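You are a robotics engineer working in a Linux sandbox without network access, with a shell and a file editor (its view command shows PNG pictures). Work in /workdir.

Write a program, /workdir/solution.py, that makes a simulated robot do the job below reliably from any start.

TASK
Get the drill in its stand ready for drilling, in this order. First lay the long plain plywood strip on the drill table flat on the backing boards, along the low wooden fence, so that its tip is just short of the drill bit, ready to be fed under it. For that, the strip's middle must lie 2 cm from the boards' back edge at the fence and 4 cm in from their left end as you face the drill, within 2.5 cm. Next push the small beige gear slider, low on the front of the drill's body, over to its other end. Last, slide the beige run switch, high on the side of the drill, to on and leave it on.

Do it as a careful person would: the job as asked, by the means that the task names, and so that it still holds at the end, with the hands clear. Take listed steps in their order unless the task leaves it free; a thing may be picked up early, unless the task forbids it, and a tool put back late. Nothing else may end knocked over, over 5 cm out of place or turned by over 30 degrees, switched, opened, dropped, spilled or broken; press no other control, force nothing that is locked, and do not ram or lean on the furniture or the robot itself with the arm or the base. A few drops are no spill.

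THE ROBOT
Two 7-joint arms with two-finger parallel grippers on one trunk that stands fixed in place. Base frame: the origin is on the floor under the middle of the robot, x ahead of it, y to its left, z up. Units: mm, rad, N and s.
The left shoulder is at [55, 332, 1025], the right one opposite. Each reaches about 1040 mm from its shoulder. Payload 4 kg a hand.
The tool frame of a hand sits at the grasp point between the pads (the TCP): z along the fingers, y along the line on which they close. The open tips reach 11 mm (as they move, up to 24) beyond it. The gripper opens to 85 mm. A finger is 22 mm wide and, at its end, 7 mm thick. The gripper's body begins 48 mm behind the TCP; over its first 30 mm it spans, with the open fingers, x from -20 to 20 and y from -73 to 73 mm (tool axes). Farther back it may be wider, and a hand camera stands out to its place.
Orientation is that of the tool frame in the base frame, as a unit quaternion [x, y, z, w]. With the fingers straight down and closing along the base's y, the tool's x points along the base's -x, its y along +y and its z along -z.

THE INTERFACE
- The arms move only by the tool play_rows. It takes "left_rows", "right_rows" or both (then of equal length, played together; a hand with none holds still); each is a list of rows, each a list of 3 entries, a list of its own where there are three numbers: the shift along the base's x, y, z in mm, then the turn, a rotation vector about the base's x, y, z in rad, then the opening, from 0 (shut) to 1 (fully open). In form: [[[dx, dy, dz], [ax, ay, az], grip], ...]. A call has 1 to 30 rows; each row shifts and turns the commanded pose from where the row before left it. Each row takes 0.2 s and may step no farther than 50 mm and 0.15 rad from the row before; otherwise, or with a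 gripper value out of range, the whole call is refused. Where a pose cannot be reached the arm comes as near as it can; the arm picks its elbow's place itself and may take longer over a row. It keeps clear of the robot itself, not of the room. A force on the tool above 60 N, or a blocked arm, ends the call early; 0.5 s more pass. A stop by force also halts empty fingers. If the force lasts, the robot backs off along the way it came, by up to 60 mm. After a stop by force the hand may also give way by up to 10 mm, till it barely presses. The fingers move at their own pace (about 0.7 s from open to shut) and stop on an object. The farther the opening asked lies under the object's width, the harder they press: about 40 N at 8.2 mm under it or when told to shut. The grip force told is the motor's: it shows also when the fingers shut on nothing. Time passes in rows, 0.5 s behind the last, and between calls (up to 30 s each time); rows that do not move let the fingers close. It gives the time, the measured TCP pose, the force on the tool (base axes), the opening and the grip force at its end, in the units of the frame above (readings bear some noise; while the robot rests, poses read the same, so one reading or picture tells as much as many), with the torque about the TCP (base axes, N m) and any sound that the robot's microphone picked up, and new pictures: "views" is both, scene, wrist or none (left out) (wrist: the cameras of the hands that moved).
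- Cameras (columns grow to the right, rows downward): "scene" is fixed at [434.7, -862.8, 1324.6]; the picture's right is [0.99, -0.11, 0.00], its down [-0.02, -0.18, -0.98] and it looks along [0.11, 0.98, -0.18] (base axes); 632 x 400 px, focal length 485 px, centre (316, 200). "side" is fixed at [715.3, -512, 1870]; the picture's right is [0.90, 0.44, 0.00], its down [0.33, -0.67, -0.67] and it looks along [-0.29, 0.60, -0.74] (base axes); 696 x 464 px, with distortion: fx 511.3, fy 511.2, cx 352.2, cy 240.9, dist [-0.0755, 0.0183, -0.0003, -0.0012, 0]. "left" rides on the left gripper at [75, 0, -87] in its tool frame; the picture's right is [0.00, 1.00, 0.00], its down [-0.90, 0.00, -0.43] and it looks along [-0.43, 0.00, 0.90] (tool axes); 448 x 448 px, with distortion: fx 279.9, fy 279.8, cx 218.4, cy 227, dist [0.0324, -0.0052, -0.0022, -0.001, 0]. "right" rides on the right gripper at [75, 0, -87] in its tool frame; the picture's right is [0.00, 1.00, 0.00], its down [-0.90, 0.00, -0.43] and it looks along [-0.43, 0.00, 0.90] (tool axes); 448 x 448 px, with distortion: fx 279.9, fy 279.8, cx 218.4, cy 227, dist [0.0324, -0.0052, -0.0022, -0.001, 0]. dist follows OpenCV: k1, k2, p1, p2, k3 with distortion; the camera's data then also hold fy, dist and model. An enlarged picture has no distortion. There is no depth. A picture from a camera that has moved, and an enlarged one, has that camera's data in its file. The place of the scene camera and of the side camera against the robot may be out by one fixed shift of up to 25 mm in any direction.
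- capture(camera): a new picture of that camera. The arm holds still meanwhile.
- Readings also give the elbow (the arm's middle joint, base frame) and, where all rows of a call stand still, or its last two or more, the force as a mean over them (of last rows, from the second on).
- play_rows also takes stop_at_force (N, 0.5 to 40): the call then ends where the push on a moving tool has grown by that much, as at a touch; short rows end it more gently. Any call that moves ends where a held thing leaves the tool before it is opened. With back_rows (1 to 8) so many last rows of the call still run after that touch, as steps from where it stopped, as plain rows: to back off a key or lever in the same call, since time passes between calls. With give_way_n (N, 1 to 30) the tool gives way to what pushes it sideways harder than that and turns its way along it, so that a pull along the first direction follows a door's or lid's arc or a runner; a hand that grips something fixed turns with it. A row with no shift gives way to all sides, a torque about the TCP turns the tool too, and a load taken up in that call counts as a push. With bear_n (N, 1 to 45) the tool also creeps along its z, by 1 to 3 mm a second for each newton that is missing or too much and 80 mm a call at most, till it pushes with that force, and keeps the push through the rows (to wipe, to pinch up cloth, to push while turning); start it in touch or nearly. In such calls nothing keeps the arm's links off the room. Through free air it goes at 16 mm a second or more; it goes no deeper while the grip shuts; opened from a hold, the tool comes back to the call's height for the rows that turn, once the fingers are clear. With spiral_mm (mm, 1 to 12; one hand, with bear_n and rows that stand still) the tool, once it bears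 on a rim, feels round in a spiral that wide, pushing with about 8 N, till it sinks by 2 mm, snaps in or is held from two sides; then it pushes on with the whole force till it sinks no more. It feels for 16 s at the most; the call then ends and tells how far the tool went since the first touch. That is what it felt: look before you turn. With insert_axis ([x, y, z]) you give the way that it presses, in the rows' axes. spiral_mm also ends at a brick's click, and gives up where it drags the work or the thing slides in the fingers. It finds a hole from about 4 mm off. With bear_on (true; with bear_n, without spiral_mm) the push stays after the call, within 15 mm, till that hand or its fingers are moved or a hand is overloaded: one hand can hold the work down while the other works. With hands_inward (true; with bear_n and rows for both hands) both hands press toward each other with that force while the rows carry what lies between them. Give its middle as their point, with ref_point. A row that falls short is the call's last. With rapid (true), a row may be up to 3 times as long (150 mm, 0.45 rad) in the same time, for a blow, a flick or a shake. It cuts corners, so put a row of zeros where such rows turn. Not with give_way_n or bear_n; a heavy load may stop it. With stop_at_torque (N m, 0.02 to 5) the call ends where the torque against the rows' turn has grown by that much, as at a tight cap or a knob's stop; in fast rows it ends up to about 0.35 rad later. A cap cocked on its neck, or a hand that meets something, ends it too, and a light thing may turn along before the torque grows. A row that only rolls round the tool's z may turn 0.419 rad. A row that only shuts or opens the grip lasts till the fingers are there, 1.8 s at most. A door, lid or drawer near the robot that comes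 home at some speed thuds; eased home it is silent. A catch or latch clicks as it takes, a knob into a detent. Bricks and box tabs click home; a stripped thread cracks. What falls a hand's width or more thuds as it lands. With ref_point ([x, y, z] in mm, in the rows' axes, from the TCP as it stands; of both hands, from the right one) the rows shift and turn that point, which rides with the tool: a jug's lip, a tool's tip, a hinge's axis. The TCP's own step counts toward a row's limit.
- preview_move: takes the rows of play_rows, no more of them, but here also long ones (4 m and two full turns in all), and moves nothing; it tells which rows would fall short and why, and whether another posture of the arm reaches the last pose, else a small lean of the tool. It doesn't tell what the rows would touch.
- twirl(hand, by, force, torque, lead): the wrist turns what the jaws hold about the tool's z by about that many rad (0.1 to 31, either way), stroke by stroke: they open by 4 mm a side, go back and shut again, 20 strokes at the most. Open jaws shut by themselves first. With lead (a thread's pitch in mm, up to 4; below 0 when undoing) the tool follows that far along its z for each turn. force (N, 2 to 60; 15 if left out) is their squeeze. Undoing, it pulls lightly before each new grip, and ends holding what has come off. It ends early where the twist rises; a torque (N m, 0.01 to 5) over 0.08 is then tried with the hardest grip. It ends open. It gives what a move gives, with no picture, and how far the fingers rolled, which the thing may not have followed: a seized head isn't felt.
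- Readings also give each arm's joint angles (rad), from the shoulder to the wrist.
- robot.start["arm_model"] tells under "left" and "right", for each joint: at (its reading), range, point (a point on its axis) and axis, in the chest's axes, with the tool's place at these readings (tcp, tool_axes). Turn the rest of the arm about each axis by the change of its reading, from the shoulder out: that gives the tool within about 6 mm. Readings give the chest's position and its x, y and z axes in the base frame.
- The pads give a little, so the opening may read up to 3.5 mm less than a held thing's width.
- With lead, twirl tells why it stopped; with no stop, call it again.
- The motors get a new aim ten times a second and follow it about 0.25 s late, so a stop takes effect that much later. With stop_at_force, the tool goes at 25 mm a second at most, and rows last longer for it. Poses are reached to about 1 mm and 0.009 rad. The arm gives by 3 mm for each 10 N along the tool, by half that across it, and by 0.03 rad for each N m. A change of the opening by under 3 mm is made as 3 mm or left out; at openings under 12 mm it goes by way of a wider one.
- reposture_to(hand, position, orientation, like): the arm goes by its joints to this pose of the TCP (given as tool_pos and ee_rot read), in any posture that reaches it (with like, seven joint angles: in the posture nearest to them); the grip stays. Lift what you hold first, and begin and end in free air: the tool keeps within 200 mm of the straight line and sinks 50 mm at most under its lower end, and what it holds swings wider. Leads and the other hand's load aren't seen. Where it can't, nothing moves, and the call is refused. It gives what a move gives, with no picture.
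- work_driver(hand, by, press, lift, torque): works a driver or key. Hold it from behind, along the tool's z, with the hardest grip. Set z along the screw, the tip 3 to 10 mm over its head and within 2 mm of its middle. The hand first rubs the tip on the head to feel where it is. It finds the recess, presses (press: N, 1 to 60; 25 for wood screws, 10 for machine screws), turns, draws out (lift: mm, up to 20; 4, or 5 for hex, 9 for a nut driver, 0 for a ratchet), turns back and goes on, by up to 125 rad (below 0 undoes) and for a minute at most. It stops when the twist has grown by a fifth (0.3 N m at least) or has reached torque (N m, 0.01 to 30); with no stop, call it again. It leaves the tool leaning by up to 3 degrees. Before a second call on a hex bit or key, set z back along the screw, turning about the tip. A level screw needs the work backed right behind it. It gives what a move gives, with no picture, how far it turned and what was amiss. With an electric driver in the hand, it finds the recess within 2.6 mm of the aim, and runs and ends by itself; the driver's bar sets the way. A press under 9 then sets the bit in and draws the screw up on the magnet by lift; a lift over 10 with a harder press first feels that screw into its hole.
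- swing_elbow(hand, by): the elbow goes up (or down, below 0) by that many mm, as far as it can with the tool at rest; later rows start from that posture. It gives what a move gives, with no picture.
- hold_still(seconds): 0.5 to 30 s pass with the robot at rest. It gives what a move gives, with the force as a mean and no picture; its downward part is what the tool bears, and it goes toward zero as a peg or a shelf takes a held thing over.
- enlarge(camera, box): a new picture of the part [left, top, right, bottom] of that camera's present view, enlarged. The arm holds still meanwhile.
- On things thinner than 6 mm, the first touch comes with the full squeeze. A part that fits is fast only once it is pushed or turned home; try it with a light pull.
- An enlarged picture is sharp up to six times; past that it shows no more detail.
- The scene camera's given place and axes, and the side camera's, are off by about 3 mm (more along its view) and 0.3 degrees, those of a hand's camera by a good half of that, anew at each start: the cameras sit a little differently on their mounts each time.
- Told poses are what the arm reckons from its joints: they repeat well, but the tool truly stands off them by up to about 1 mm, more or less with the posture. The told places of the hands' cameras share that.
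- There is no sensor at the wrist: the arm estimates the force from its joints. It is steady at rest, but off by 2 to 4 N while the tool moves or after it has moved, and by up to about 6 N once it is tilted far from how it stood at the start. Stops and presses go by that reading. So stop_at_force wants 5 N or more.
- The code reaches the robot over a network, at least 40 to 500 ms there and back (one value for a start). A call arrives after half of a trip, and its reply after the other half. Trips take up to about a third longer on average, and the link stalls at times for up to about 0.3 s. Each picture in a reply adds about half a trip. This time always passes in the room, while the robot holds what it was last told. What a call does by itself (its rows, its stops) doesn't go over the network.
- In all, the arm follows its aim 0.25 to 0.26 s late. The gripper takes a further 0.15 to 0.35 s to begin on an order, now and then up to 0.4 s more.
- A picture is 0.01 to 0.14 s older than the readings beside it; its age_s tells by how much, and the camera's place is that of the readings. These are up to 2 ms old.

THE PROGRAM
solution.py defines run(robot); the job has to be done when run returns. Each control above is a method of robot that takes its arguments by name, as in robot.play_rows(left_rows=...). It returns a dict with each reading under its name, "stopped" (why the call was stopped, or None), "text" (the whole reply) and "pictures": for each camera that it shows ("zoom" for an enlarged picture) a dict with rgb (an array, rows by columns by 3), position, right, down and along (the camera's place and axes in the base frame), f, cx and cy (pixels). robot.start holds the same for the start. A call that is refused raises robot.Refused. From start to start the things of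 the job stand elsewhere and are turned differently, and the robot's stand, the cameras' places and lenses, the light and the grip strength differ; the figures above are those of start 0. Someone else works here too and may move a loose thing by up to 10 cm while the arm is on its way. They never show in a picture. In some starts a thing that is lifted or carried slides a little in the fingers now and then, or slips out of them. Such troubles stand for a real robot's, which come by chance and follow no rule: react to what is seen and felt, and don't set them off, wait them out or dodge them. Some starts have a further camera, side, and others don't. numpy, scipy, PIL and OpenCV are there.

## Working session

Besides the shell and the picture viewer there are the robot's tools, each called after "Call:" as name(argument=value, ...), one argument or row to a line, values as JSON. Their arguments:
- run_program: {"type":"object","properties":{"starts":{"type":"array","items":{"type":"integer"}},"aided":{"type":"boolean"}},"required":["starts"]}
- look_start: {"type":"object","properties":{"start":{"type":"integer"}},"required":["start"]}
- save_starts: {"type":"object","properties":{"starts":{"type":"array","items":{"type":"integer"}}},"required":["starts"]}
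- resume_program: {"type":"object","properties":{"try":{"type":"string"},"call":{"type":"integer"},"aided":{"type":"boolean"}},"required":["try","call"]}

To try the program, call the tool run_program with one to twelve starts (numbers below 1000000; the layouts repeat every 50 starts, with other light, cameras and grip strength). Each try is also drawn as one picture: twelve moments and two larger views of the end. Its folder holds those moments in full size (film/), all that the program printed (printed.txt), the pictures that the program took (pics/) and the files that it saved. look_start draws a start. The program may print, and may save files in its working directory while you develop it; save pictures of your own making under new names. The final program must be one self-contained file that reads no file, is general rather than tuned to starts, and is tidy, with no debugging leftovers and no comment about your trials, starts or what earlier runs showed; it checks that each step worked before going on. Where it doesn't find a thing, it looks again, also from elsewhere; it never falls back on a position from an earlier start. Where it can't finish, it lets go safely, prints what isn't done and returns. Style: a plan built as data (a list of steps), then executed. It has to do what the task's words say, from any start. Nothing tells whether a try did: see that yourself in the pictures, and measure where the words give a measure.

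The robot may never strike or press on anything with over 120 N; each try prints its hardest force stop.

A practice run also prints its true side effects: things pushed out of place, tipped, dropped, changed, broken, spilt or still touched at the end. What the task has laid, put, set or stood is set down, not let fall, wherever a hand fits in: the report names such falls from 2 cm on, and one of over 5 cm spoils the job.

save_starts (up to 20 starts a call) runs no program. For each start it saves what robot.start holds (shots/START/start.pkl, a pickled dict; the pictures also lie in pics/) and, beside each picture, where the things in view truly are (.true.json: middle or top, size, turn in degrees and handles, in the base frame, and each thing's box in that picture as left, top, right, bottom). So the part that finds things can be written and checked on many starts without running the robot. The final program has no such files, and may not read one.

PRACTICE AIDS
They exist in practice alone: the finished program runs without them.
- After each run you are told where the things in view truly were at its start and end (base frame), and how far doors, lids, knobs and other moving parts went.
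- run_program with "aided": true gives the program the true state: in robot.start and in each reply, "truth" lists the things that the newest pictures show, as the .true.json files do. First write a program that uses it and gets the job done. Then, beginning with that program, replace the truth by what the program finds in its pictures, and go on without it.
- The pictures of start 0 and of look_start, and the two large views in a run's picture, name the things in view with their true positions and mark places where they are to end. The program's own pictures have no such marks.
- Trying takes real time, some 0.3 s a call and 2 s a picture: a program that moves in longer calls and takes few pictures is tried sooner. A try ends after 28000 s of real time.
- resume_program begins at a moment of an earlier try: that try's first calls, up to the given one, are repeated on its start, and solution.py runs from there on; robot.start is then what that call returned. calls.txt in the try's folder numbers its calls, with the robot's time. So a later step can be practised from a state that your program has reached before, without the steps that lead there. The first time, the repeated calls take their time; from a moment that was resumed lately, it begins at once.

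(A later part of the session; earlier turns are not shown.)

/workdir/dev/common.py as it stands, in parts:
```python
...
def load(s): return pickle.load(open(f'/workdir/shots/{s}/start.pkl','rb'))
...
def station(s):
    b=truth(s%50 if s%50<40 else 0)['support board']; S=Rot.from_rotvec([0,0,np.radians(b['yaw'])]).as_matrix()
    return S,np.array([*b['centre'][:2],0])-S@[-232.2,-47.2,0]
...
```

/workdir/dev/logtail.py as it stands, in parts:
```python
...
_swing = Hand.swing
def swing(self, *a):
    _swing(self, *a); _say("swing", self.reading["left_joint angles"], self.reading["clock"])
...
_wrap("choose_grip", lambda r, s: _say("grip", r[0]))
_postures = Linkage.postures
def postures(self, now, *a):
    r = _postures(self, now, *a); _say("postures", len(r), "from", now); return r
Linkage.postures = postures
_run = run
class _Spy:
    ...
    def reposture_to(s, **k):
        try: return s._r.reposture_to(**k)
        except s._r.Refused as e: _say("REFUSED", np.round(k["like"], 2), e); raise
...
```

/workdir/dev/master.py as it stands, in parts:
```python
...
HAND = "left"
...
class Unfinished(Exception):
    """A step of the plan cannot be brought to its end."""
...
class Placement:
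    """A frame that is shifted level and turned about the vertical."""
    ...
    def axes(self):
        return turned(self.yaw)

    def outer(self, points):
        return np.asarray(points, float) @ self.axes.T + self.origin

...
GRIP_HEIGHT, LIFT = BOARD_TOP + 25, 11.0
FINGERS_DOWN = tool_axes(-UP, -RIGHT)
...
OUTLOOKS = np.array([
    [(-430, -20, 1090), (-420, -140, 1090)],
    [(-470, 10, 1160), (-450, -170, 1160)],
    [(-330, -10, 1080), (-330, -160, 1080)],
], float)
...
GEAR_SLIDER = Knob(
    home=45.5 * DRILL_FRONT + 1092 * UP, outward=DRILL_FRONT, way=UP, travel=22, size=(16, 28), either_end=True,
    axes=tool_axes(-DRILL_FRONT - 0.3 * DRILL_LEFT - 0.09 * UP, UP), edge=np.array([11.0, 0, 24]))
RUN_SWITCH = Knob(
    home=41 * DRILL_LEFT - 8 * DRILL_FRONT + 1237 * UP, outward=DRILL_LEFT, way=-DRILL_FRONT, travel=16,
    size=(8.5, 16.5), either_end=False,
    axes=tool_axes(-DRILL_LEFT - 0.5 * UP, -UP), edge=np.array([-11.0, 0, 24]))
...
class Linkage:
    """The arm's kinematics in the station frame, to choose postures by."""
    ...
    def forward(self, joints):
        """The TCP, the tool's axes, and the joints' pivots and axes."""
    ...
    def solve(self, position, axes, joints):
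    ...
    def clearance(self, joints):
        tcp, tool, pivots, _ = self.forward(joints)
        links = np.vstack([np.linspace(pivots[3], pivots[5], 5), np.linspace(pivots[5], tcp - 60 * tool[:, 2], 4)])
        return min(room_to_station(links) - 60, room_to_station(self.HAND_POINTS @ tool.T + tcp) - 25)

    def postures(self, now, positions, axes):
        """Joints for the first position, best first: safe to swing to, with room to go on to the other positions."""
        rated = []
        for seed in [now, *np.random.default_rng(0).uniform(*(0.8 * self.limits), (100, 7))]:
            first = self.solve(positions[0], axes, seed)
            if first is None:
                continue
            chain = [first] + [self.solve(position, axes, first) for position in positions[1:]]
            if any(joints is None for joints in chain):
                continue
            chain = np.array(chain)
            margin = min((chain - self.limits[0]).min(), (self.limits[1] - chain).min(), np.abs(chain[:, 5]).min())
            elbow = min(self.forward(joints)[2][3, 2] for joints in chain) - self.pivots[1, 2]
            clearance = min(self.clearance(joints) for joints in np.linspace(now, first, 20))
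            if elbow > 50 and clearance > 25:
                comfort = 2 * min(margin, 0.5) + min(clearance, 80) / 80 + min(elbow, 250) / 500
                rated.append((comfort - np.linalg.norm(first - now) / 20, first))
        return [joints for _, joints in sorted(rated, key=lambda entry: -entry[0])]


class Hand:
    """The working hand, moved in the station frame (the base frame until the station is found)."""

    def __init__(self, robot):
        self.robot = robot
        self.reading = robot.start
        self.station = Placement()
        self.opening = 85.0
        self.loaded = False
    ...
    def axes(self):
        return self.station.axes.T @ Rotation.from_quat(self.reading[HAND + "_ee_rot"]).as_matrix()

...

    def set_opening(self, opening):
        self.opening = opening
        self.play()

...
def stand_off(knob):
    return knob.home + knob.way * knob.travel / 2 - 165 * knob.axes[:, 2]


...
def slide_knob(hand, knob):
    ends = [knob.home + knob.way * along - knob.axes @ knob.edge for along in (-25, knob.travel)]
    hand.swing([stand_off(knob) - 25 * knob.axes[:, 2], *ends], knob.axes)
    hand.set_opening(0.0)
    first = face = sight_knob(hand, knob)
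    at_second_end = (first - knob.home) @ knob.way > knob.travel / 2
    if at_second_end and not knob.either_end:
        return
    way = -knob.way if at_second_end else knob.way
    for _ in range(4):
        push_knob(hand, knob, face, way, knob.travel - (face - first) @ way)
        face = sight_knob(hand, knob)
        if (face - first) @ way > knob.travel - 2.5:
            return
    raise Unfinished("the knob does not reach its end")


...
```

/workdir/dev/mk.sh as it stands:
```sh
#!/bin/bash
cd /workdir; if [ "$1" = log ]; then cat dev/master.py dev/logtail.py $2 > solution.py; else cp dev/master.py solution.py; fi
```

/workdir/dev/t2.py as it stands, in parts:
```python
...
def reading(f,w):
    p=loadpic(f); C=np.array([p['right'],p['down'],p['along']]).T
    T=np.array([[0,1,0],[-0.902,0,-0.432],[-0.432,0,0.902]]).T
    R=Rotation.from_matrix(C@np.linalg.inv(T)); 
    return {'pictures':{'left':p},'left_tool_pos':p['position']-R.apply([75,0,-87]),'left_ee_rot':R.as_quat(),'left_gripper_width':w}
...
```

```bash
cd /workdir/dev; cat > t10.py <<'E'
from master import *
import common as C, sys, time
def info(L,now,first):
    path=np.array([L.forward(j)[0] for j in np.linspace(now,first,20)])
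    line=np.linspace(path[0],path[-1],40)
    stray=np.linalg.norm(path[:,None]-line[None],axis=-1).min(1).max()
    stray2=np.linalg.norm(path-np.linspace(path[0],path[-1],20),axis=-1).max()
    sink=min(path[0,2],path[-1,2])-path[:,2].min()
    return "stray %.0f/%.0f sink %.0f clear %.0f"%(stray,stray2,sink,min(L.clearance(j) for j in np.linspace(now,first,20)))
for s in map(int,sys.argv[1:]):
    st=C.load(s); S,o=C.station(s); L=Linkage(st,Placement(o[0],o[1],np.arctan2(S[1,0],S[0,0])))
    now=np.array(st['left_joint angles']); print('START',s,now, o.round())
    seq=[([*OUTLOOKS[0][::-1], (-170, -100, GRIP_HEIGHT), (-300, 0, GRIP_HEIGHT)], FINGERS_DOWN)]
    for k in (GEAR_SLIDER,RUN_SWITCH):
        ends=[k.home+k.way*a-k.axes@k.edge for a in(-25,k.travel)]
        seq.append(([stand_off(k)-25*k.axes[:,2],*ends],k.axes))
    for pos,ax in seq:
        t=time.time(); P=L.postures(now,pos,ax); print(' n',len(P),'%.1fs'%(time.time()-t))
        for p in P[:int(__import__('os').environ.get('N',4))]: print('  ',p.round(2),info(L,now,p))
        now=L.solve(pos[0]+(25*ax[:,2] if pos is not seq[0][0] else 0),ax,P[0])
E
N=25 python t10.py 8 | head -70; python -c "
import common as C; print(C.load(8)['arm_model']['left']['range'])"
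```

```text
START 8 [-1.906 -0.368 -1.346  1.567 -0.36   1.653 -2.597] [763. 120.   0.]
 n 72 0.7s
   [ 0.38  0.13  0.66  1.6  -0.08  1.44 -1.86] stray 64/74 sink 0 clear 162
   [-0.48  0.14 -0.35  1.58  0.05  1.43 -2.01] stray 47/56 sink 0 clear 162
   [ 0.49  0.14  0.8   1.61 -0.1   1.44 -1.83] stray 66/75 sink 0 clear 162
   [ 0.52  0.14  0.82  1.61 -0.1   1.44 -1.83] stray 66/75 sink 0 clear 162
   [-0.51  0.14 -0.38  1.57  0.05  1.44 -2.02] stray 46/56 sink 0 clear 162
   [ 0.71  0.17  1.09  1.61 -0.16  1.45 -1.76] stray 70/77 sink 0 clear 162
   [-0.62  0.15 -0.51  1.57  0.08  1.44 -2.04] stray 44/53 sink 0 clear 162
   [ 0.77  0.19  1.17  1.61 -0.18  1.46 -1.73] stray 71/78 sink 0 clear 162
   [ 0.8   0.2   1.22  1.61 -0.19  1.46 -1.71] stray 71/78 sink 0 clear 162
   [ 0.86  0.24  1.34  1.61 -0.24  1.47 -1.66] stray 72/78 sink 2 clear 160
   [ 0.87  0.25  1.36  1.61 -0.25  1.48 -1.64] stray 72/78 sink 2 clear 159
   [ 0.93  0.38  1.58  1.61 -0.38  1.53 -1.48] stray 74/77 sink 12 clear 150
   [-1.17  0.45 -1.47  1.56 -2.7  -1.54  0.69] stray 436/436 sink 0 clear 115
   [-1.17  0.48 -1.51  1.56 -2.67 -1.55  0.65] stray 435/436 sink 0 clear 113
   [-1.17  0.5  -1.55  1.56 -2.64 -1.57  0.62] stray 435/435 sink 0 clear 113
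   [-0.94  0.22 -0.94  1.56  0.18  1.45 -2.15] stray 38/46 sink 0 clear 162
   [-1.02  0.25 -1.06  1.56  0.22  1.46 -2.2 ] stray 38/45 sink 0 clear 162
   [-1.08  0.3  -1.18  1.56  0.27  1.47 -2.26] stray 38/44 sink 0 clear 162
   [-1.09  0.3  -1.2   1.56  0.28  1.47 -2.27] stray 38/44 sink 0 clear 162
   [-2.34 -0.45 -1.59  1.56 -0.45  1.57 -1.4 ] stray 4/4 sink 0 clear 162
   [-1.1   0.31 -1.22  1.56  0.29  1.48 -2.28] stray 38/45 sink 0 clear 162
   [-2.34 -0.49 -1.53  1.56 -0.49  1.6  -1.35] stray 4/5 sink 0 clear 162
   [-2.39 -0.34 -1.78  1.56 -0.33  1.51 -1.53] stray 2/2 sink 0 clear 162
   [-1.11  0.33 -1.25  1.56  0.31  1.48 -2.3 ] stray 38/45 sink 0 clear 162
   [-2.39 -0.34 -1.78  1.56 -0.33  1.51 -1.53] stray 2/2 sink 0 clear 162
 n 28 0.5s
   [-1.87 -1.1  -2.47  0.83  0.89  1.5  -1.77] stray 367/378 sink 0 clear 138
   [-1.86 -1.1  -2.44  0.83  0.87  1.49 -1.76] stray 367/378 sink 0 clear 138
   [-1.85 -1.11 -2.38  0.83  0.82  1.47 -1.74] stray 370/382 sink 0 clear 138
   [-1.77 -1.2  -2.03  0.82  0.5   1.39 -1.62] stray 390/402 sink 0 clear 138
   [-1.89 -1.09 -2.53  0.83 -2.2  -1.52  1.35] stray 675/696 sink 0 clear 138
   [-1.74 -1.26 -1.84  0.82  0.31  1.35 -1.53] stray 403/416 sink 0 clear 138
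   [-1.84 -1.12 -2.34  0.83 -2.36 -1.46  1.41] stray 695/709 sink 0 clear 138
   [-1.74 -1.28 -1.8   0.82  0.27  1.35 -1.51] stray 406/420 sink 0 clear 138
   [-1.8  -1.17 -2.16  0.82 -2.51 -1.41  1.47] stray 715/724 sink 0 clear 138
   [-1.73 -1.32 -1.67  0.82  0.14  1.34 -1.45] stray 416/430 sink 0 clear 138
   [-1.73 -1.32 -1.67  0.82  0.14  1.34 -1.45] stray 416/430 sink 0 clear 138
   [ 1.18  1.04  0.28  0.85  1.2   1.67 -1.87] stray 99/125 sink 3 clear 26
   [ 1.15  1.03  0.2   0.85  1.26  1.7  -1.88] stray 98/124 sink 3 clear 27
   [-2.26 -1.07  2.66  0.86 -1.35 -1.94  1.23] stray 1187/1247 sink 0 clear 138
   [ 1.11  1.03  0.08  0.85  1.35  1.74 -1.9 ] stray 96/122 sink 3 clear 28
   [-2.15 -1.03  3.    0.85  1.53  1.8  -1.91] stray 871/934 sink 16 clear 138
   [-2.31 -1.1   2.5   0.86  1.93  2.01 -1.89] stray 867/926 sink 0 clear 138
   [ 1.04  1.04 -0.1   0.84  1.49  1.82 -1.91] stray 95/119 sink 3 clear 31
   [-2.13 -1.03  3.05  0.85 -1.65 -1.78  1.23] stray 1194/1254 sink 0 clear 139
   [ 0.99  1.05 -0.27  0.84  1.62  1.89 -1.91] stray 95/117 sink 3 clear 32
   [ 0.97  1.06 -0.32  0.84  1.66  1.91 -1.91] stray 95/116 sink 3 clear 32
   [-1.73 -1.31 -1.7   0.82 -2.98 -1.34  1.68] stray 777/777 sink 0 clear 138
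   [ 0.95  1.07 -0.39  0.83  1.72  1.94 -1.91] stray 95/115 sink 3 clear 31
   [-1.73 -1.33 -1.67  0.82 -3.01 -1.34  1.69] stray 781/782 sink 0 clear 138
   [ 0.92  1.08 -0.49  0.83  1.8   1.98 -1.9 ] stray 95/113 sink 3 clear 31
 n 95 0.5s
   [-0.01 -0.04  0.17  1.57 -0.88  0.86 -2.09] stray 227/242 sink 0 clear 113
   [ 0.35 -0.06  0.51  1.57 -0.85  0.85 -2.11] stray 273/298 sink 0 clear 113
   [-0.02 -0.04  0.17  1.56 -0.89  0.87 -2.09] stray 227/242 sink 0 clear 113
   [ 0.57 -0.07  0.71  1.58 -0.81  0.83 -2.13] stray 301/332 sink 0 clear 113
   [-1.19  0.74 -2.11  1.54 -2.19 -0.87 -0.29] stray 477/478 sink 6 clear 113
   [ 0.71 -0.09  0.83  1.58 -0.78  0.81 -2.15] stray 319/354 sink 0 clear 113
   [-1.01  0.9  -2.28  1.54 -1.89 -1.12 -0.46] stray 544/546 sink 1 clear 113
   [-0.11 -0.04  0.08  1.56 -0.89  0.87 -2.08] stray 215/228 sink 0 clear 113
   [ 0.91 -0.12  0.98  1.58 -0.72  0.79 -2.19] stray 347/388 sink 0 clear 113
   [ 0.93 -0.12  1.    1.58 -0.71  0.78 -2.19] stray 350/391 sink 0 clear 113
   [ 0.93 -0.12  1.    1.58 -0.71  0.78 -2.2 ] stray 351/392 sink 0 clear 113
   [ 0.97 -0.13  1.02  1.58 -0.7   0.78 -2.21] stray 356/397 sink 0 clear 113
   [ 1.04 -0.14  1.07  1.59 -0.66  0.76 -2.23] stray 367/411 sink 0 clear 113
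   [ 1.15 -0.18  1.13  1.59 -0.57  0.73 -2.29] stray 389/436 sink 0 clear 113
   [-0.99  0.91 -2.3   1.54 -1.86 -1.14 -0.47] stray 552/554 sink 0 clear 113
   [-1.8  -0.15 -1.37  1.53 -1.14  1.07 -1.93] stray 77/85 sink 0 clear 70
[[-3.05433, 3.05433], [-2.19911, 2.19911], [-3.05433, 3.05433], [0.03491, 2.53073], [-3.05433, 3.05433], [-2.04204, 2.04204], [-3.05433, 3.05433]]
```

```bash
cd /workdir/dev; cat > t11.py <<'E'
from master import *
import common as C
np.set_printoptions(suppress=True,precision=0,linewidth=150)
st=C.load(8); S,o=C.station(8); L=Linkage(st,Placement(o[0],o[1],np.arctan2(S[1,0],S[0,0])))
now=np.array([0.281,0.119,0.539,1.604,-0.061,1.436,-1.89])
k=GEAR_SLIDER
for seed in ([1.18,1.04,0.28,0.85,1.2,1.67,-1.87],[1.3,1.04,0.6,1.08,0.98,1.44,-1.97],[1.27,1.1,0.67,.83,.89,1.5,-1.77]):
  first=L.solve(stand_off(k)-25*k.axes[:,2],k.axes,np.array(seed)); print(np.array2string(first,precision=2))
  for j in np.linspace(now,first,6):
    t,a,p,_=L.forward(j); print(t,p[1],p[3],p[5],round(L.clearance(j)))
E
python t11.py
```

```text
[ 1.18  1.04  0.28  0.85  1.2   1.67 -1.87]
[-421. -142. 1090.] [-562. -471. 1025.] [-523. -436. 1442.] [-421. -141. 1399.] 162
[-379. -105. 1085.] [-562. -471. 1025.] [-452. -405. 1426.] [-285. -143. 1378.] 158
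[-302.  -77. 1094.] [-561. -470. 1025.] [-374. -401. 1396.] [-150. -188. 1340.] 124
[-193.  -79. 1107.] [-560. -470. 1025.] [-301. -424. 1353.] [ -33. -273. 1287.] 67
[ -67. -127. 1118.] [-559. -470. 1025.] [-241. -471. 1300.] [  53. -392. 1221.] 36
[  50. -228. 1119.] [-558. -470. 1025.] [-201. -536. 1238.] [ 100. -532. 1146.] 138
[ 1.28  1.07  0.59  0.86  0.96  1.55 -1.81]
[-421. -142. 1090.] [-562. -471. 1025.] [-523. -436. 1442.] [-421. -141. 1399.] 162
[-376. -100. 1082.] [-562. -471. 1025.] [-448. -405. 1425.] [-292. -137. 1377.] 154
[-301.  -72. 1086.] [-561. -470. 1025.] [-366. -406. 1393.] [-159. -176. 1340.] 122
[-196.  -73. 1098.] [-560. -470. 1025.] [-291. -439. 1347.] [ -39. -260. 1288.] 68
[ -72. -121. 1111.] [-558. -470. 1025.] [-233. -498. 1290.] [  51. -382. 1223.] 30
[  50. -228. 1119.] [-557. -470. 1025.] [-202. -575. 1224.] [ 100. -532. 1146.] 138
[ 1.31  1.08  0.67  0.86  0.89  1.52 -1.79]
[-421. -142. 1090.] [-562. -471. 1025.] [-523. -436. 1442.] [-421. -141. 1399.] 162
[-376.  -99. 1081.] [-562. -471. 1025.] [-446. -405. 1424.] [-293. -135. 1377.] 153
[-301.  -70. 1083.] [-561. -470. 1025.] [-364. -408. 1391.] [-161. -173. 1340.] 121
[-197.  -71. 1095.] [-559. -470. 1025.] [-288. -443. 1345.] [ -41. -256. 1288.] 69
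[ -73. -120. 1109.] [-558. -470. 1025.] [-231. -505. 1287.] [  51. -380. 1223.] 28
[  50. -228. 1119.] [-557. -470. 1025.] [-202. -585. 1219.] [  99. -532. 1146.] 138
```

```bash
cd /workdir/dev; python - <<'E'
s=open('master.py').read()
old=s[s.index('    def postures(self'):s.index('class Hand:')]
new='''    def detour(self, path):
        """How far the TCP strays from the straight line, and how far it sinks under its lower end, on a joint path."""
        tcps = np.array([self.forward(joints)[0] for joints in path])
        stray = np.linalg.norm(tcps - np.linspace(tcps[0], tcps[-1], len(tcps)), axis=1).max()
        return stray, min(tcps[0, 2], tcps[-1, 2]) - tcps[:, 2].min()

    def postures(self, now, positions, axes):
        """Joints for the first position, best first: safe to swing to, with room to go on to the other positions."""
        rated = []
        for seed in np.clip(now + np.random.default_rng(0).normal(0, 1, (100, 7)), *self.limits):
            first = self.solve(positions[0], axes, seed)
            if first is None or any(np.abs(first - other).max() < 0.1 for _, other in rated):
                continue
            chain = [first] + [self.solve(position, axes, first) for position in positions[1:]]
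            if any(joints is None for joints in chain):
                continue
            chain, path = np.array(chain), np.linspace(now, first, 20)
            margin = min((chain - self.limits[0]).min(), (self.limits[1] - chain).min(), np.abs(chain[:, 5]).min())
            elbow = min(self.forward(joints)[2][3, 2] for joints in chain) - self.pivots[1, 2]
            clearance = min(self.clearance(joints) for joints in path)
            stray, sink = self.detour(path)
            if elbow > 50 and clearance > 25 and stray < 190 and sink < 45:
                comfort = 2 * min(margin, 0.5) + min(clearance, 80) / 80 + min(elbow, 250) / 500
                rated.append((comfort - stray / 400 - np.linalg.norm(first - now) / 20, first))
        return [joints for _, joints in sorted(rated, key=lambda entry: -entry[0])]


'''
open('master.py','w').write(s.replace(old,new))
E
N=3 python t10.py 0 8 12 1 2 7
```

```text
START 0 [-1.119  0.604 -1.916  1.567  0.576  1.766  2.403] [713. 120.   0.]
 n 22 0.6s
   [-0.23  0.01 -0.01  1.71  0.    1.42 -1.93] stray 58/59 sink 35 clear 128
   [ 0.25 -0.01  0.47  1.72  0.    1.42 -1.93] stray 71/72 sink 45 clear 118
   [-0.35  0.01 -0.14  1.71  0.    1.42 -1.93] stray 55/55 sink 31 clear 131
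 n 0 0.6sTraceback (most recent call last):
  File "/workdir/dev/t10.py", line 20, in <module>
    now=L.solve(pos[0]+(25*ax[:,2] if pos is not seq[0][0] else 0),ax,P[0])
                                                                      ~^^^
IndexError: list index out of range
```

```bash
cd /workdir/dev; cat > t12.py <<'E'
from master import *
import common as C, sys, time
from t10 import info
for s in (0,8,12,1):
    st=C.load(s); S,o=C.station(s); L=Linkage(st,Placement(o[0],o[1],np.arctan2(S[1,0],S[0,0])))
    now=np.array(st['left_joint angles']); print('START',s,now, o.round())
    now=L.postures(now,[*OUTLOOKS[0][::-1], (-170, -100, GRIP_HEIGHT), (-300, 0, GRIP_HEIGHT)], FINGERS_DOWN)[0]
    print(now.round(2))
    for via in [(-420,-140,1090),(-300,-240,1120),(-200,-260,1120),(-100,-280,1120)]:
      n2=L.solve(np.array(via,float),FINGERS_DOWN,now)
      k=GEAR_SLIDER; ends=[k.home+k.way*a-k.axes@k.edge for a in(-25,k.travel)]
      for back in (25,80):
        P=L.postures(n2,[stand_off(k)-back*k.axes[:,2],*ends],k.axes)
        print('  ',via,back,len(P),*( (P[0].round(2),info(L,n2,P[0])) if P else ()))
E
python t12.py
```

```text
START 0 [-1.119  0.604 -1.916  1.567  0.576  1.766  2.403] [713. 120.   0.]
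[-0.23  0.01 -0.01  1.71  0.    1.42 -1.93]
   (-420, -140, 1090) 25 0
   (-420, -140, 1090) 80 0
   (-300, -240, 1120) 25 6 [ 1.24  0.97  0.21  0.98  1.22  1.74 -1.96] stray 122/134 sink 35 clear 34
   (-300, -240, 1120) 80 5 [ 1.35  1.03  0.34  0.86  1.11  1.78 -1.88] stray 129/143 sink 36 clear 47
   (-200, -260, 1120) 25 3 [ 1.12  0.97 -0.08  0.98  1.42  1.86 -2.  ] stray 102/108 sink 40 clear 52
   (-200, -260, 1120) 80 4 [ 1.24  1.02  0.04  0.86  1.33  1.9  -1.93] stray 106/114 sink 40 clear 68
   (-100, -280, 1120) 25 1 [ 0.97  1.02 -0.47  0.97  1.71  2.04 -2.  ] stray 90/91 sink 43 clear 76
   (-100, -280, 1120) 80 1 [ 1.13  1.04 -0.27  0.85  1.56  2.03 -1.94] stray 88/93 sink 44 clear 95
START 8 [-1.906 -0.368 -1.346  1.567 -0.36   1.653 -2.597] [763. 120.   0.]
[-0.37  0.13 -0.21  1.58  0.03  1.43 -1.99]
   (-420, -140, 1090) 25 0
   (-420, -140, 1090) 80 0
   (-300, -240, 1120) 25 7 [ 1.14  1.03  0.17  0.85  1.29  1.71 -1.89] stray 126/138 sink 43 clear 32
   (-300, -240, 1120) 80 6 [ 1.23  1.08  0.23  0.73  1.22  1.78 -1.82] stray 132/146 sink 42 clear 47
   (-200, -260, 1120) 25 4 [ 1.02  1.04 -0.17  0.84  1.55  1.85 -1.91] stray 104/108 sink 44 clear 52
   (-200, -260, 1120) 80 4 [ 1.14  1.08 -0.06  0.72  1.45  1.89 -1.85] stray 108/115 sink 44 clear 69
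   (-100, -280, 1120) 25 1 [ 0.87  1.11 -0.65  0.83  1.94  2.04 -1.87] stray 89/90 sink 44 clear 77
   (-100, -280, 1120) 80 1 [ 1.02  1.13 -0.5   0.71  1.82  2.04 -1.84] stray 87/91 sink 44 clear 97
START 12 [ 1.871 -0.543  1.187  1.62   0.504  1.723  2.484] [763. 170.   0.]
[ 0.42  0.19  0.91  1.57 -0.15  1.45 -1.65]
   (-420, -140, 1090) 25 11 [ 1.31  0.97  0.61  1.12  1.    1.44 -1.93] stray 83/121 sink 8 clear 38
   (-420, -140, 1090) 80 11 [ 1.37  0.99  0.58  1.04  0.98  1.56 -1.9 ] stray 86/121 sink 5 clear 58
   (-300, -240, 1120) 25 16 [ 1.23  0.93  0.41  1.11  1.13  1.53 -1.98] stray 72/94 sink 7 clear 77
   (-300, -240, 1120) 80 12 [ 1.42  1.02  0.73  1.04  0.87  1.5  -1.85] stray 76/95 sink 9 clear 94
   (-200, -260, 1120) 25 11 [ 1.26  0.95  0.49  1.11  1.08  1.49 -1.96] stray 66/85 sink 25 clear 87
   (-200, -260, 1120) 80 12 [ 1.37  0.99  0.6   1.04  0.97  1.55 -1.89] stray 61/83 sink 24 clear 109
   (-100, -280, 1120) 25 9 [ 1.22  0.93  0.4   1.11  1.15  1.53 -1.98] stray 73/88 sink 40 clear 99
   (-100, -280, 1120) 80 9 [ 1.42  1.02  0.73  1.04  0.87  1.5  -1.85] stray 65/82 sink 44 clear 120
START 1 [ 1.607 -0.258  1.325  1.621  0.25   1.583  2.854] [490. 660.   0.]
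[-1.8  -0.07 -0.18  1.78 -0.01  1.43 -1.3 ]
   (-420, -140, 1090) 25 11 [-2.16 -0.79 -2.22  1.71  0.9   1.31 -2.12] stray 111/128 sink 0 clear 70
   (-420, -140, 1090) 80 8 [-2.09 -0.82 -2.24  1.62  0.83  1.43 -2.07] stray 116/128 sink 0 clear 93
   (-300, -240, 1120) 25 12 [-2.16 -0.8  -2.22  1.71  0.9   1.3  -2.12] stray 81/119 sink 0 clear 98
   (-300, -240, 1120) 80 10 [-2.03 -0.89 -2.09  1.62  0.74  1.36 -1.99] stray 81/110 sink 0 clear 131
   (-200, -260, 1120) 25 12 [-2.15 -0.81 -2.19  1.71  0.88  1.29 -2.11] stray 58/96 sink 0 clear 114
   (-200, -260, 1120) 80 12 [-2.13 -0.79 -2.32  1.62  0.88  1.47 -2.11] stray 51/92 sink 0 clear 143
   (-100, -280, 1120) 25 13 [-2.18 -0.78 -2.25  1.71  0.92  1.32 -2.14] stray 44/68 sink 3 clear 126
   (-100, -280, 1120) 80 13 [-2.13 -0.8  -2.31  1.62  0.87  1.47 -2.11] stray 31/64 sink 1 clear 152
```

```bash
cd /workdir/dev; cat > t12.py <<'E'
from master import *
import common as C, sys, time
from t10 import info
from multiprocessing import Pool
def job(s):
    out=[]
    st=C.load(s); S,o=C.station(s); L=Linkage(st,Placement(o[0],o[1],np.arctan2(S[1,0],S[0,0])))
    now=np.array(st['left_joint angles']); out.append('%d %s'%(s,o[:2].round()))
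    P=L.postures(now,[*OUTLOOKS[0][::-1], (-170, -100, GRIP_HEIGHT), (-300, 0, GRIP_HEIGHT)], FINGERS_DOWN)
    if not P: return out+['NONE',now]
    now=P[0]; out.append('%d %s'%(len(P),now[[0,1,2,4,6]].round(1))); ax=FINGERS_DOWN
    for k in (GEAR_SLIDER,RUN_SWITCH):
        now=L.solve(np.array(eval(sys.argv[1]),float),ax,now)
        if now is None: return out+['NOVIA']
        ends=[k.home+k.way*a-k.axes@k.edge for a in(-25,k.travel)]
        P=L.postures(now,[stand_off(k)-60*k.axes[:,2],*ends],k.axes)
        if not P: return out+['NONE']
        out.append('| %d %s %s'%(len(P),P[0].round(1),info(L,now,P[0]))); now=P[0]; ax=k.axes
    return out
if __name__=='__main__':
  for o in Pool(4).map(job,range(40)): print(*o)
E
sed -i 's/^for s in map(int,sys.argv\[1:\]):/for s in map(int,sys.argv[1:] if __name__=="__main__" else []):/' t10.py
nproc; python t12.py "(-200,-270,1220)" | sed 's/  */ /g; s/stray //g; s/sink/s/g; s/clear/c/g'
```

```text
2
0 [713. 120.] 22 [-0.2 0. -0. 0. -1.9] | 6 [ 1.4 1. 0.6 0.9 0.9 1.6 -1.8] 123/123 s 40 c 63 | 9 [ 2.1 -1. 0.5 1.7 1.3 1.4 2.6] 40/45 s 0 c 152
1 [490. 660.] 13 [-1.8 -0.1 -0.2 -0. -1.3] | 11 [-2.2 -0.7 -2.4 1.7 1. 1.5 -2.2] 30/84 s 0 c 139 | 8 [ 0.2 -0.8 0.7 1.7 0.2 1.1 -2.8] 42/130 s 40 c 152
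2 [490. 660.] 28 [-1.8 -0.1 -0.2 -0. -1.3] | 12 [-2.1 -0.8 -2.2 1.7 0.8 1.4 -2.1] 31/76 s 0 c 140 | 7 [ 0.3 -0.9 0.7 1.7 0.3 1.1 -2.9] 35/102 s 16 c 152
3 [713. 120.] 32 [-0.3 0. -0. 0. -1.9] | 6 [ 1.4 1. 0.6 0.9 0.9 1.7 -1.8] 124/124 s 41 c 63 | 9 [ 2.1 -1. 0.5 1.7 1.3 1.4 2.6] 38/43 s 0 c 152
4 [713. 120.] 30 [-0.3 0. -0. 0. -1.9] | 6 [ 1.4 1. 0.6 0.9 0.9 1.7 -1.8] 124/124 s 41 c 63 | 9 [ 2.1 -1. 0.5 1.7 1.3 1.4 2.6] 39/43 s 0 c 152
5 [490. 660.] 28 [-2. -0.1 -0.4 -0. -1.3] | 11 [-2.2 -0.8 -2.3 1.7 0.9 1.4 -2.1] 39/92 s 0 c 126 | 7 [ 0.3 -0.9 0.6 1.7 0.3 1.1 -2.9] 42/115 s 23 c 152
6 [713. 120.] 31 [-0.2 0. -0. -0. -1.9] | 6 [ 1.4 1. 0.6 0.9 0.9 1.6 -1.8] 123/123 s 40 c 63 | 9 [ 2.1 -1. 0.5 1.7 1.3 1.4 2.6] 40/45 s 0 c 152
7 [490. 660.] 13 [-1.8 -0.1 -0.2 -0. -1.3] | 11 [-2.1 -0.8 -2.2 1.7 0.8 1.4 -2.1] 31/76 s 0 c 141 | 7 [ 1. -1.1 0.2 1.6 1.1 1.6 2.7] 165/178 s 0 c 152
8 [763. 120.] 25 [-0.4 0.1 -0.2 0. -2. ] | 8 [ 1.3 1.1 0.6 0.8 1. 1.6 -1.8] 124/125 s 44 c 66 | 9 [ 2.1 -1. 0.7 1.6 1.3 1.3 2.7] 55/56 s 0 c 152
9 [763. 120.] 23 [-0.4 0.1 -0.2 0. -2. ] | 8 [ 1.3 1.1 0.6 0.8 0.9 1.6 -1.8] 125/125 s 45 c 66 | 10 [ 2.1 -1. 0.7 1.6 1.3 1.3 2.7] 55/56 s 0 c 152
10 [763. 120.] 26 [-0.3 0.1 -0.2 0. -2. ] | 7 [ 1.3 1.1 0.6 0.8 1. 1.6 -1.8] 123/123 s 42 c 67 | 9 [ 2.1 -1. 0.7 1.6 1.3 1.3 2.7] 55/56 s 0 c 152
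11 [763. 120.] 25 [-0.3 0.1 -0.2 0. -2. ] | 7 [ 1.3 1.1 0.6 0.8 1. 1.6 -1.8] 123/123 s 42 c 67 | 9 [ 2.1 -1. 0.7 1.6 1.3 1.3 2.7] 55/56 s 0 c 152
12 [763. 170.] 20 [ 0.4 0.2 0.9 -0.1 -1.6] | 13 [ 1.3 1. 0.6 1.1 1. 1.5 -1.9] 68/76 s 0 c 108 | 9 [ 2. -1. 0.6 1.5 1.3 1.3 2.8] 52/57 s 0 c 152
13 [763. 170.] 20 [ 0.4 0.2 0.9 -0.1 -1.7] | 14 [ 1.3 1. 0.6 1.1 1. 1.5 -1.9] 68/76 s 0 c 108 | 9 [ 2. -1. 0.6 1.5 1.3 1.3 2.8] 52/57 s 0 c 152
14 [713. 120.] 32 [-0.3 0. -0. 0. -1.9] | 6 [ 1.4 1. 0.6 0.9 0.9 1.7 -1.9] 124/124 s 41 c 63 | 9 [ 2.1 -1. 0.5 1.7 1.3 1.4 2.6] 38/43 s 0 c 152
15 [763. 120.] 26 [-0.4 0.1 -0.2 0. -2. ] | 8 [ 1.3 1.1 0.6 0.8 0.9 1.6 -1.8] 124/125 s 44 c 66 | 9 [ 2.1 -1. 0.7 1.6 1.3 1.3 2.7] 55/56 s 0 c 152
16 [763. 120.] 22 [-0.3 0.1 -0.2 0. -2. ] | 8 [ 1.3 1.1 0.6 0.8 1. 1.6 -1.8] 122/122 s 41 c 68 | 9 [ 2.1 -1. 0.7 1.6 1.3 1.3 2.7] 55/56 s 0 c 152
17 [713. 120.] 28 [-0.2 0. -0. 0. -1.9] | 6 [ 1.4 1. 0.6 0.9 0.9 1.6 -1.8] 122/123 s 40 c 64 | 9 [ 2.1 -1. 0.5 1.7 1.3 1.5 2.5] 41/45 s 0 c 152
18 [490. 660.] 28 [-1.9 -0.1 -0.3 -0. -1.3] | 12 [-2.2 -0.8 -2.3 1.7 0.9 1.4 -2.1] 33/84 s 0 c 134 | 7 [ 0.3 -0.9 0.6 1.7 0.3 1.1 -2.9] 42/115 s 23 c 152
19 [713. 120.] 31 [-0.3 0. -0. 0. -1.9] | 6 [ 1.4 1. 0.6 0.9 0.9 1.7 -1.8] 124/124 s 41 c 63 | 9 [ 2.1 -1. 0.5 1.7 1.3 1.4 2.6] 39/43 s 0 c 152
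20 [763. 120.] 21 [-0.3 0.1 -0.2 0. -2. ] | 8 [ 1.3 1.1 0.6 0.8 1. 1.6 -1.8] 122/122 s 41 c 68 | 9 [ 2.1 -1. 0.7 1.6 1.3 1.3 2.7] 55/56 s 0 c 152
21 [763. 120.] 25 [-0.4 0.1 -0.2 0. -2. ] | 8 [ 1.3 1.1 0.6 0.8 0.9 1.6 -1.8] 124/125 s 44 c 66 | 9 [ 2.1 -1. 0.7 1.6 1.3 1.3 2.7] 55/56 s 0 c 152
22 [763. 120.] 19 [ 0.4 0.1 0.7 -0.1 -1.9] | 13 [ 1.4 1.1 0.9 0.8 0.7 1.5 -1.7] 84/84 s 4 c 92 | 9 [ 2. -0.9 0.7 1.6 1.2 1.2 2.7] 39/52 s 0 c 148
23 [763. 120.] 25 [-0.3 0.1 -0.2 0. -2. ] | 7 [ 1.3 1.1 0.6 0.8 1. 1.6 -1.8] 123/123 s 42 c 67 | 9 [ 2.1 -1. 0.7 1.6 1.3 1.3 2.7] 55/56 s 0 c 152
24 [763. 120.] 23 [-0.4 0.1 -0.2 0. -2. ] | 8 [ 1.3 1.1 0.6 0.8 0.9 1.6 -1.8] 125/125 s 44 c 66 | 10 [ 2.1 -1. 0.7 1.6 1.3 1.3 2.7] 55/56 s 0 c 152
25 [763. 120.] 24 [-0.3 0.1 -0.2 0. -2. ] | 7 [ 1.3 1.1 0.6 0.8 1. 1.6 -1.8] 123/123 s 42 c 68 | 9 [ 2.1 -1. 0.7 1.6 1.3 1.3 2.7] 55/56 s 0 c 152
26 [490. 660.] 27 [-1.9 -0.1 -0.3 -0. -1.3] | 15 [-2.1 -0.8 -2.3 1.7 0.9 1.4 -2.1] 34/85 s 0 c 132 | 6 [ 0.2 -0.8 0.7 1.7 0.2 1.1 -2.8] 36/122 s 35 c 152
27 [763. 120.] 24 [-0.4 0.1 -0.2 0. -2. ] | 8 [ 1.3 1.1 0.6 0.8 0.9 1.6 -1.8] 125/125 s 44 c 66 | 9 [ 2.1 -1. 0.7 1.6 1.3 1.3 2.7] 55/56 s 0 c 152
28 [763. 120.] 19 [ 0.4 0.1 0.7 -0.1 -1.9] | 13 [ 1.4 1.1 0.9 0.8 0.7 1.5 -1.7] 84/84 s 4 c 92 | 9 [ 2. -0.9 0.7 1.6 1.2 1.2 2.7] 39/52 s 0 c 148
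29 [763. 120.] 25 [-0.3 0.1 -0.2 0. -2. ] | 7 [ 1.3 1.1 0.6 0.8 1. 1.6 -1.8] 123/123 s 42 c 67 | 9 [ 2.1 -1. 0.7 1.6 1.3 1.3 2.7] 55/56 s 0 c 152
30 [763. 120.] 24 [-0.3 0.1 -0.2 0. -2. ] | 7 [ 1.3 1.1 0.6 0.8 1. 1.6 -1.8] 123/123 s 42 c 67 | 9 [ 2.1 -1. 0.7 1.6 1.3 1.3 2.7] 55/56 s 0 c 152
31 [713. 120.] 27 [-0.2 0. -0. 0. -1.9] | 6 [ 1.4 1. 0.6 0.9 0.9 1.6 -1.8] 122/123 s 40 c 64 | 9 [ 2.1 -1. 0.5 1.7 1.3 1.5 2.5] 40/45 s 0 c 152
32 [490. 660.] 27 [-1.8 -0.1 -0.2 -0. -1.3] | 12 [-2.1 -0.8 -2.2 1.7 0.8 1.4 -2.1] 31/76 s 0 c 140 | 9 [ 0.1 -0.8 0.7 1.7 0. 1. -2.6] 47/126 s 44 c 152
33 [713. 120.] 27 [-0.2 0. -0. 0. -1.9] | 6 [ 1.4 1. 0.6 0.9 0.9 1.6 -1.8] 122/123 s 40 c 63 | 9 [ 2.1 -1. 0.5 1.7 1.3 1.5 2.5] 41/45 s 0 c 152
34 [763. 120.] 23 [-0.4 0.1 -0.2 0. -2. ] | 8 [ 1.3 1.1 0.6 0.8 0.9 1.6 -1.8] 125/125 s 44 c 66 | 10 [ 2.1 -1. 0.7 1.6 1.3 1.3 2.7] 55/56 s 0 c 152
35 [763. 120.] 25 [-0.3 0.1 -0.2 0. -2. ] | 8 [ 1.3 1.1 0.6 0.8 1. 1.6 -1.8] 123/123 s 42 c 68 | 9 [ 2.1 -1. 0.7 1.6 1.3 1.3 2.7] 55/56 s 0 c 152
36 [763. 120.] 19 [ 0.4 0.1 0.7 -0.1 -1.9] | 13 [ 1.4 1.1 0.9 0.8 0.7 1.5 -1.7] 84/84 s 4 c 92 | 9 [ 2. -0.9 0.7 1.6 1.2 1.2 2.7] 39/52 s 0 c 148
37 [763. 120.] 19 [ 0.4 0.1 0.7 -0.1 -1.9] | 13 [ 1.4 1.1 0.9 0.8 0.7 1.5 -1.7] 84/84 s 4 c 92 | 9 [ 2. -0.9 0.7 1.6 1.2 1.2 2.7] 39/53 s 0 c 148
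38 [763. 120.] 19 [ 0.4 0.1 0.7 -0.1 -1.9] | 13 [ 1.4 1.1 0.9 0.8 0.7 1.5 -1.7] 84/84 s 4 c 92 | 9 [ 2. -0.9 0.7 1.6 1.2 1.2 2.7] 39/52 s 0 c 148
39 [763. 120.] 24 [-0.4 0.1 -0.2 0. -2. ] | 8 [ 1.3 1.1 0.6 0.8 0.9 1.6 -1.8] 125/125 s 44 c 66 | 10 [ 2.1 -1. 0.7 1.6 1.3 1.3 2.7] 55/56 s 0 c 152
```

```bash
cd /workdir/dev; python - <<'E'
s=open('master.py').read()
old=s[s.index('    def detour(self'):s.index('class Hand:')]
new='''    def stages(self, now, goal):
        """Postures on the way from one to another, with the TCP on the straight line."""
        line = np.linspace(self.forward(now)[0], self.forward(goal)[0], 4)
        return [self.solve(tcp, self.forward(joints)[1], joints) for tcp, joints in zip(line, np.linspace(now, goal, 4))]

    def routes(self, now, positions, axes):
        """Safe ways to a posture at the first position that has room to go on to the others, best first."""
        rated = []
        for seed in np.clip(now + np.random.default_rng(0).normal(0, 1, (100, 7)), *self.limits):
            goal = self.solve(positions[0], axes, seed)
            if goal is None or any(np.abs(goal - route[-1]).max() < 0.1 for _, route in rated):
                continue
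            route, work = self.stages(now, goal), [goal] + [self.solve(spot, axes, goal) for spot in positions[1:]]
            if any(joints is None for joints in route + work):
                continue
            route, work = np.array(route), np.array(work)
            margin = min((work - self.limits[0]).min(), (self.limits[1] - work).min(), np.abs(work[:, 5]).min())
            elbow = min(self.forward(joints)[2][3, 2] for joints in work) - self.pivots[1, 2]
            clearance = min(map(self.clearance, np.vstack(np.linspace(route[:-1], route[1:], 7))))
            if elbow > 50 and clearance > 25:
                comfort = 2 * min(margin, 0.5) + min(clearance, 80) / 80 + min(elbow, 250) / 500
                rated.append((comfort - np.linalg.norm(np.diff(route, axis=0), axis=1).sum() / 10, route[1:]))
        return [route for _, route in sorted(rated, key=lambda entry: -entry[0])]


'''
s=s.replace(old,new)
old=s[s.index('    def swing(self'):s.index('    def set_opening')]
new='''    def reposture(self, linkage, joints):
        position, axes, _, _ = linkage.forward(joints)
        try:
            self.reading = self.robot.reposture_to(
                hand=HAND, position=self.station.outer(position).tolist(), like=joints.tolist(),
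                orientation=Rotation.from_matrix(self.station.axes @ axes).as_quat().tolist())
        except self.robot.Refused:
            return False
        if self.reading["stopped"]:
            raise Unfinished(self.reading["stopped"])
        return True

    def swing(self, positions, axes):
        """Takes a new posture at the first position, one that suits all of them."""
        linkage = Linkage(self.robot.start, self.station)
        for choice in range(8):
            routes = linkage.routes(np.array(self.reading[HAND + "_joint angles"]), positions, axes)
            if choice < len(routes) and all(self.reposture(linkage, joints) for joints in routes[choice]):
                return
        raise Unfinished("the arm has no safe posture for it")

'''
s=s.replace(old,new)
s=s.replace("stand_off(knob) - 25 * knob.axes[:, 2], *ends","stand_off(knob) - 40 * knob.axes[:, 2], *ends")
open('master.py','w').write(s)
s=open('logtail.py').read()
s=s.replace("_postures = Linkage.postures","_postures = Linkage.routes").replace("Linkage.postures = postures","Linkage.routes = postures")
open('logtail.py','w').write(s)
E
cat > t12.py <<'E'
from master import *
import common as C, sys, time
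from multiprocessing import Pool
def info(L,now,route):
    st=sk=0;c=999
    for a,b in zip([now,*route],route):
        J=np.linspace(a,b,12); path=np.array([L.forward(j)[0] for j in J])
        st=max(st,np.linalg.norm(path-np.linspace(path[0],path[-1],12),axis=-1).max())
        sk=max(sk,min(path[0,2],path[-1,2])-path[:,2].min()); c=min(c,*map(L.clearance,J))
    return "%.0f/%.0f/%.0f"%(st,sk,c)
def job(s):
    out=[]
    st=C.load(s); S,o=C.station(s); L=Linkage(st,Placement(o[0],o[1],np.arctan2(S[1,0],S[0,0])))
    now=np.array(st['left_joint angles']); out.append('%d %s'%(s,o[:2].round()))
    seq=[([*OUTLOOKS[0][::-1], (-170, -100, GRIP_HEIGHT), (-300, 0, GRIP_HEIGHT)], FINGERS_DOWN)]
    for k in (GEAR_SLIDER,RUN_SWITCH):
        ends=[k.home+k.way*a-k.axes@k.edge for a in(-25,k.travel)]
        seq.append(([stand_off(k)-40*k.axes[:,2],*ends],k.axes))
    for pos,ax in seq:
        t=time.time(); P=L.routes(now,pos,ax)
        if not P: return out+['NONE']
        out.append('| %d %s %s'%(len(P),P[0][-1].round(1),info(L,now,P[0]))); now=P[0][-1]
    return out+['%.1f'%(time.time()-t)]
if __name__=='__main__':
  for o in Pool(2).map(job,[0,1,2,3,5,7,8,9,12,13,22,26,32,37]): print(*o)
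E
python t12.py | sed 's/  */ /g'
```

```text
0 [713. 120.] | 25 [-0.2 0. -0. 1.7 0. 1.4 -1.9] 8/3/162 | 21 [ 1.5 1.1 0.8 1. 0.8 1.5 -1.8] 24/6/96 | 27 [ 2.1 -1. 0.6 1.7 1.3 1.3 2.6] 32/0/89 1.0
1 [490. 660.] | 17 [-1.8 -0.1 -0.2 1.8 -0. 1.4 -1.3] 15/0/162 | 20 [-2.1 -0.8 -2.2 1.7 0.9 1.3 -2.1] 20/0/109 | 27 [-0.3 -0.5 0.8 1.7 -0.5 1.1 -2.1] 34/0/87 0.7
2 [490. 660.] | 31 [-1.8 -0.1 -0.2 1.8 -0. 1.4 -1.3] 1/0/162 | 19 [-2.1 -0.8 -2.2 1.7 0.9 1.3 -2.1] 19/0/109 | 28 [-0.3 -0.5 0.8 1.7 -0.5 1.1 -2.1] 34/0/87 0.8
3 [713. 120.] | 32 [-0.3 0. -0. 1.7 0. 1.4 -1.9] 8/0/162 | 20 [ 1.4 1.1 0.7 1. 0.8 1.6 -1.8] 23/5/96 | 26 [ 0.9 -0.3 0.8 1.7 -0.4 0.7 -2.5] 16/0/55 0.8
5 [490. 660.] | 31 [-2. -0.1 -0.4 1.8 -0. 1.4 -1.3] 1/0/162 | 16 [-2.2 -0.8 -2.3 1.7 0.9 1.4 -2.1] 17/0/107 | 27 [-0.3 -0.5 0.8 1.7 -0.6 1.1 -2.1] 33/0/85 0.8
7 [490. 660.] | 17 [-1.8 -0.1 -0.2 1.8 -0. 1.4 -1.3] 15/0/162 | 19 [-2.1 -0.8 -2.2 1.7 0.9 1.3 -2.1] 20/0/109 | 28 [-0.3 -0.5 0.8 1.7 -0.5 1.1 -2.1] 34/0/87 0.8
8 [763. 120.] | 25 [-0.4 0.1 -0.2 1.6 0. 1.4 -2. ] 10/0/162 | 20 [ 1.4 1.1 0.8 0.8 0.8 1.5 -1.7] 25/7/95 | 31 [ 0.9 -0.2 1. 1.6 -0.7 0.8 -2.2] 15/0/56 0.9
9 [763. 120.] | 23 [-0.4 0.1 -0.2 1.6 0. 1.4 -2. ] 10/0/162 | 19 [ 1.4 1.1 0.8 0.8 0.8 1.5 -1.7] 25/7/95 | 30 [ 0.9 -0.2 0.9 1.6 -0.7 0.8 -2.2] 15/0/56 0.9
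12 [763. 170.] | 20 [ 0.4 0.2 0.9 1.6 -0.1 1.5 -1.6] 13/0/162 | 24 [ 1.3 1. 0.6 1.1 1. 1.5 -1.9] 16/1/104 | 36 [ 1.3 -0.4 1.2 1.6 -0.2 0.7 -2.5] 9/0/69 0.8
13 [763. 170.] | 20 [ 0.4 0.2 0.9 1.6 -0.1 1.5 -1.7] 13/0/162 | 25 [ 1.3 1. 0.6 1.1 1. 1.5 -1.9] 16/1/104 | 38 [ 1.3 -0.4 1.2 1.6 -0.2 0.7 -2.5] 9/0/69 0.8
22 [763. 120.] | 19 [ 0.4 0.1 0.7 1.6 -0.1 1.4 -1.9] 11/0/162 | 22 [ 1.3 1.1 0.7 0.8 0.9 1.5 -1.8] 15/1/105 | 36 [ 1. -0.2 1. 1.6 -0.6 0.8 -2.3] 14/0/59 0.9
26 [490. 660.] | 30 [-1.9 -0.1 -0.3 1.8 -0. 1.4 -1.3] 1/0/162 | 14 [-2.1 -0.8 -2.2 1.7 0.9 1.3 -2.1] 18/0/109 | 30 [-0.3 -0.5 0.8 1.7 -0.5 1.1 -2.1] 34/0/87 0.7
32 [490. 660.] | 30 [-1.8 -0.1 -0.2 1.8 -0. 1.4 -1.3] 1/0/162 | 19 [-2.1 -0.8 -2.2 1.7 0.9 1.3 -2.1] 19/0/109 | 28 [-0.3 -0.5 0.8 1.7 -0.5 1.1 -2.1] 34/0/87 0.7
37 [763. 120.] | 19 [ 0.4 0.1 0.7 1.6 -0.1 1.4 -1.9] 11/0/162 | 21 [ 1.3 1.1 0.7 0.8 0.9 1.5 -1.8] 15/1/105 | 38 [ 1. -0.2 1. 1.6 -0.6 0.8 -2.3] 14/0/59 0.8
```

```bash
cd /workdir/dev; sed -i 's|min(clearance, 80) / 80|min(clearance, 60) / 60|' master.py; python t12.py | sed 's/  */ /g' | cut -d'|' -f1,4; ./mk.sh log
```

```text
0 [713. 120.] | 27 [ 0.7 -0.3 0.7 1.7 -0.5 0.8 -2.3] 17/0/50 1.0
1 [490. 660.] | 27 [-1.4 -0.2 0.3 1.7 -1. 1.5 -1.7] 29/2/72 0.7
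2 [490. 660.] | 28 [-1.3 -0.2 0.4 1.7 -1. 1.5 -1.7] 28/1/72 0.7
3 [713. 120.] | 26 [ 0.9 -0.3 0.8 1.7 -0.4 0.7 -2.5] 16/0/55 0.8
5 [490. 660.] | 27 [-1.3 -0.2 0.4 1.7 -1. 1.5 -1.7] 31/3/71 0.8
7 [490. 660.] | 28 [-1.4 -0.2 0.3 1.7 -1. 1.5 -1.7] 29/2/72 0.8
8 [763. 120.] | 31 [ 0.9 -0.2 1. 1.6 -0.7 0.8 -2.2] 15/0/56 0.9
9 [763. 120.] | 30 [ 0.9 -0.2 0.9 1.6 -0.7 0.8 -2.2] 15/0/56 0.9
12 [763. 170.] | 36 [ 1.1 -0.2 1.2 1.6 -0.7 0.9 -2.1] 15/0/57 0.8
13 [763. 170.] | 38 [ 1.1 -0.2 1.2 1.6 -0.7 0.9 -2.2] 15/0/57 0.8
22 [763. 120.] | 36 [ 1. -0.2 1. 1.6 -0.6 0.8 -2.3] 14/0/59 0.9
26 [490. 660.] | 30 [-1.4 -0.2 0.4 1.7 -1. 1.5 -1.7] 27/1/72 0.8
32 [490. 660.] | 28 [-1.3 -0.2 0.4 1.7 -1. 1.5 -1.7] 28/1/72 0.7
37 [763. 120.] | 38 [ 1. -0.2 1. 1.6 -0.6 0.8 -2.3] 14/0/59 0.8
```

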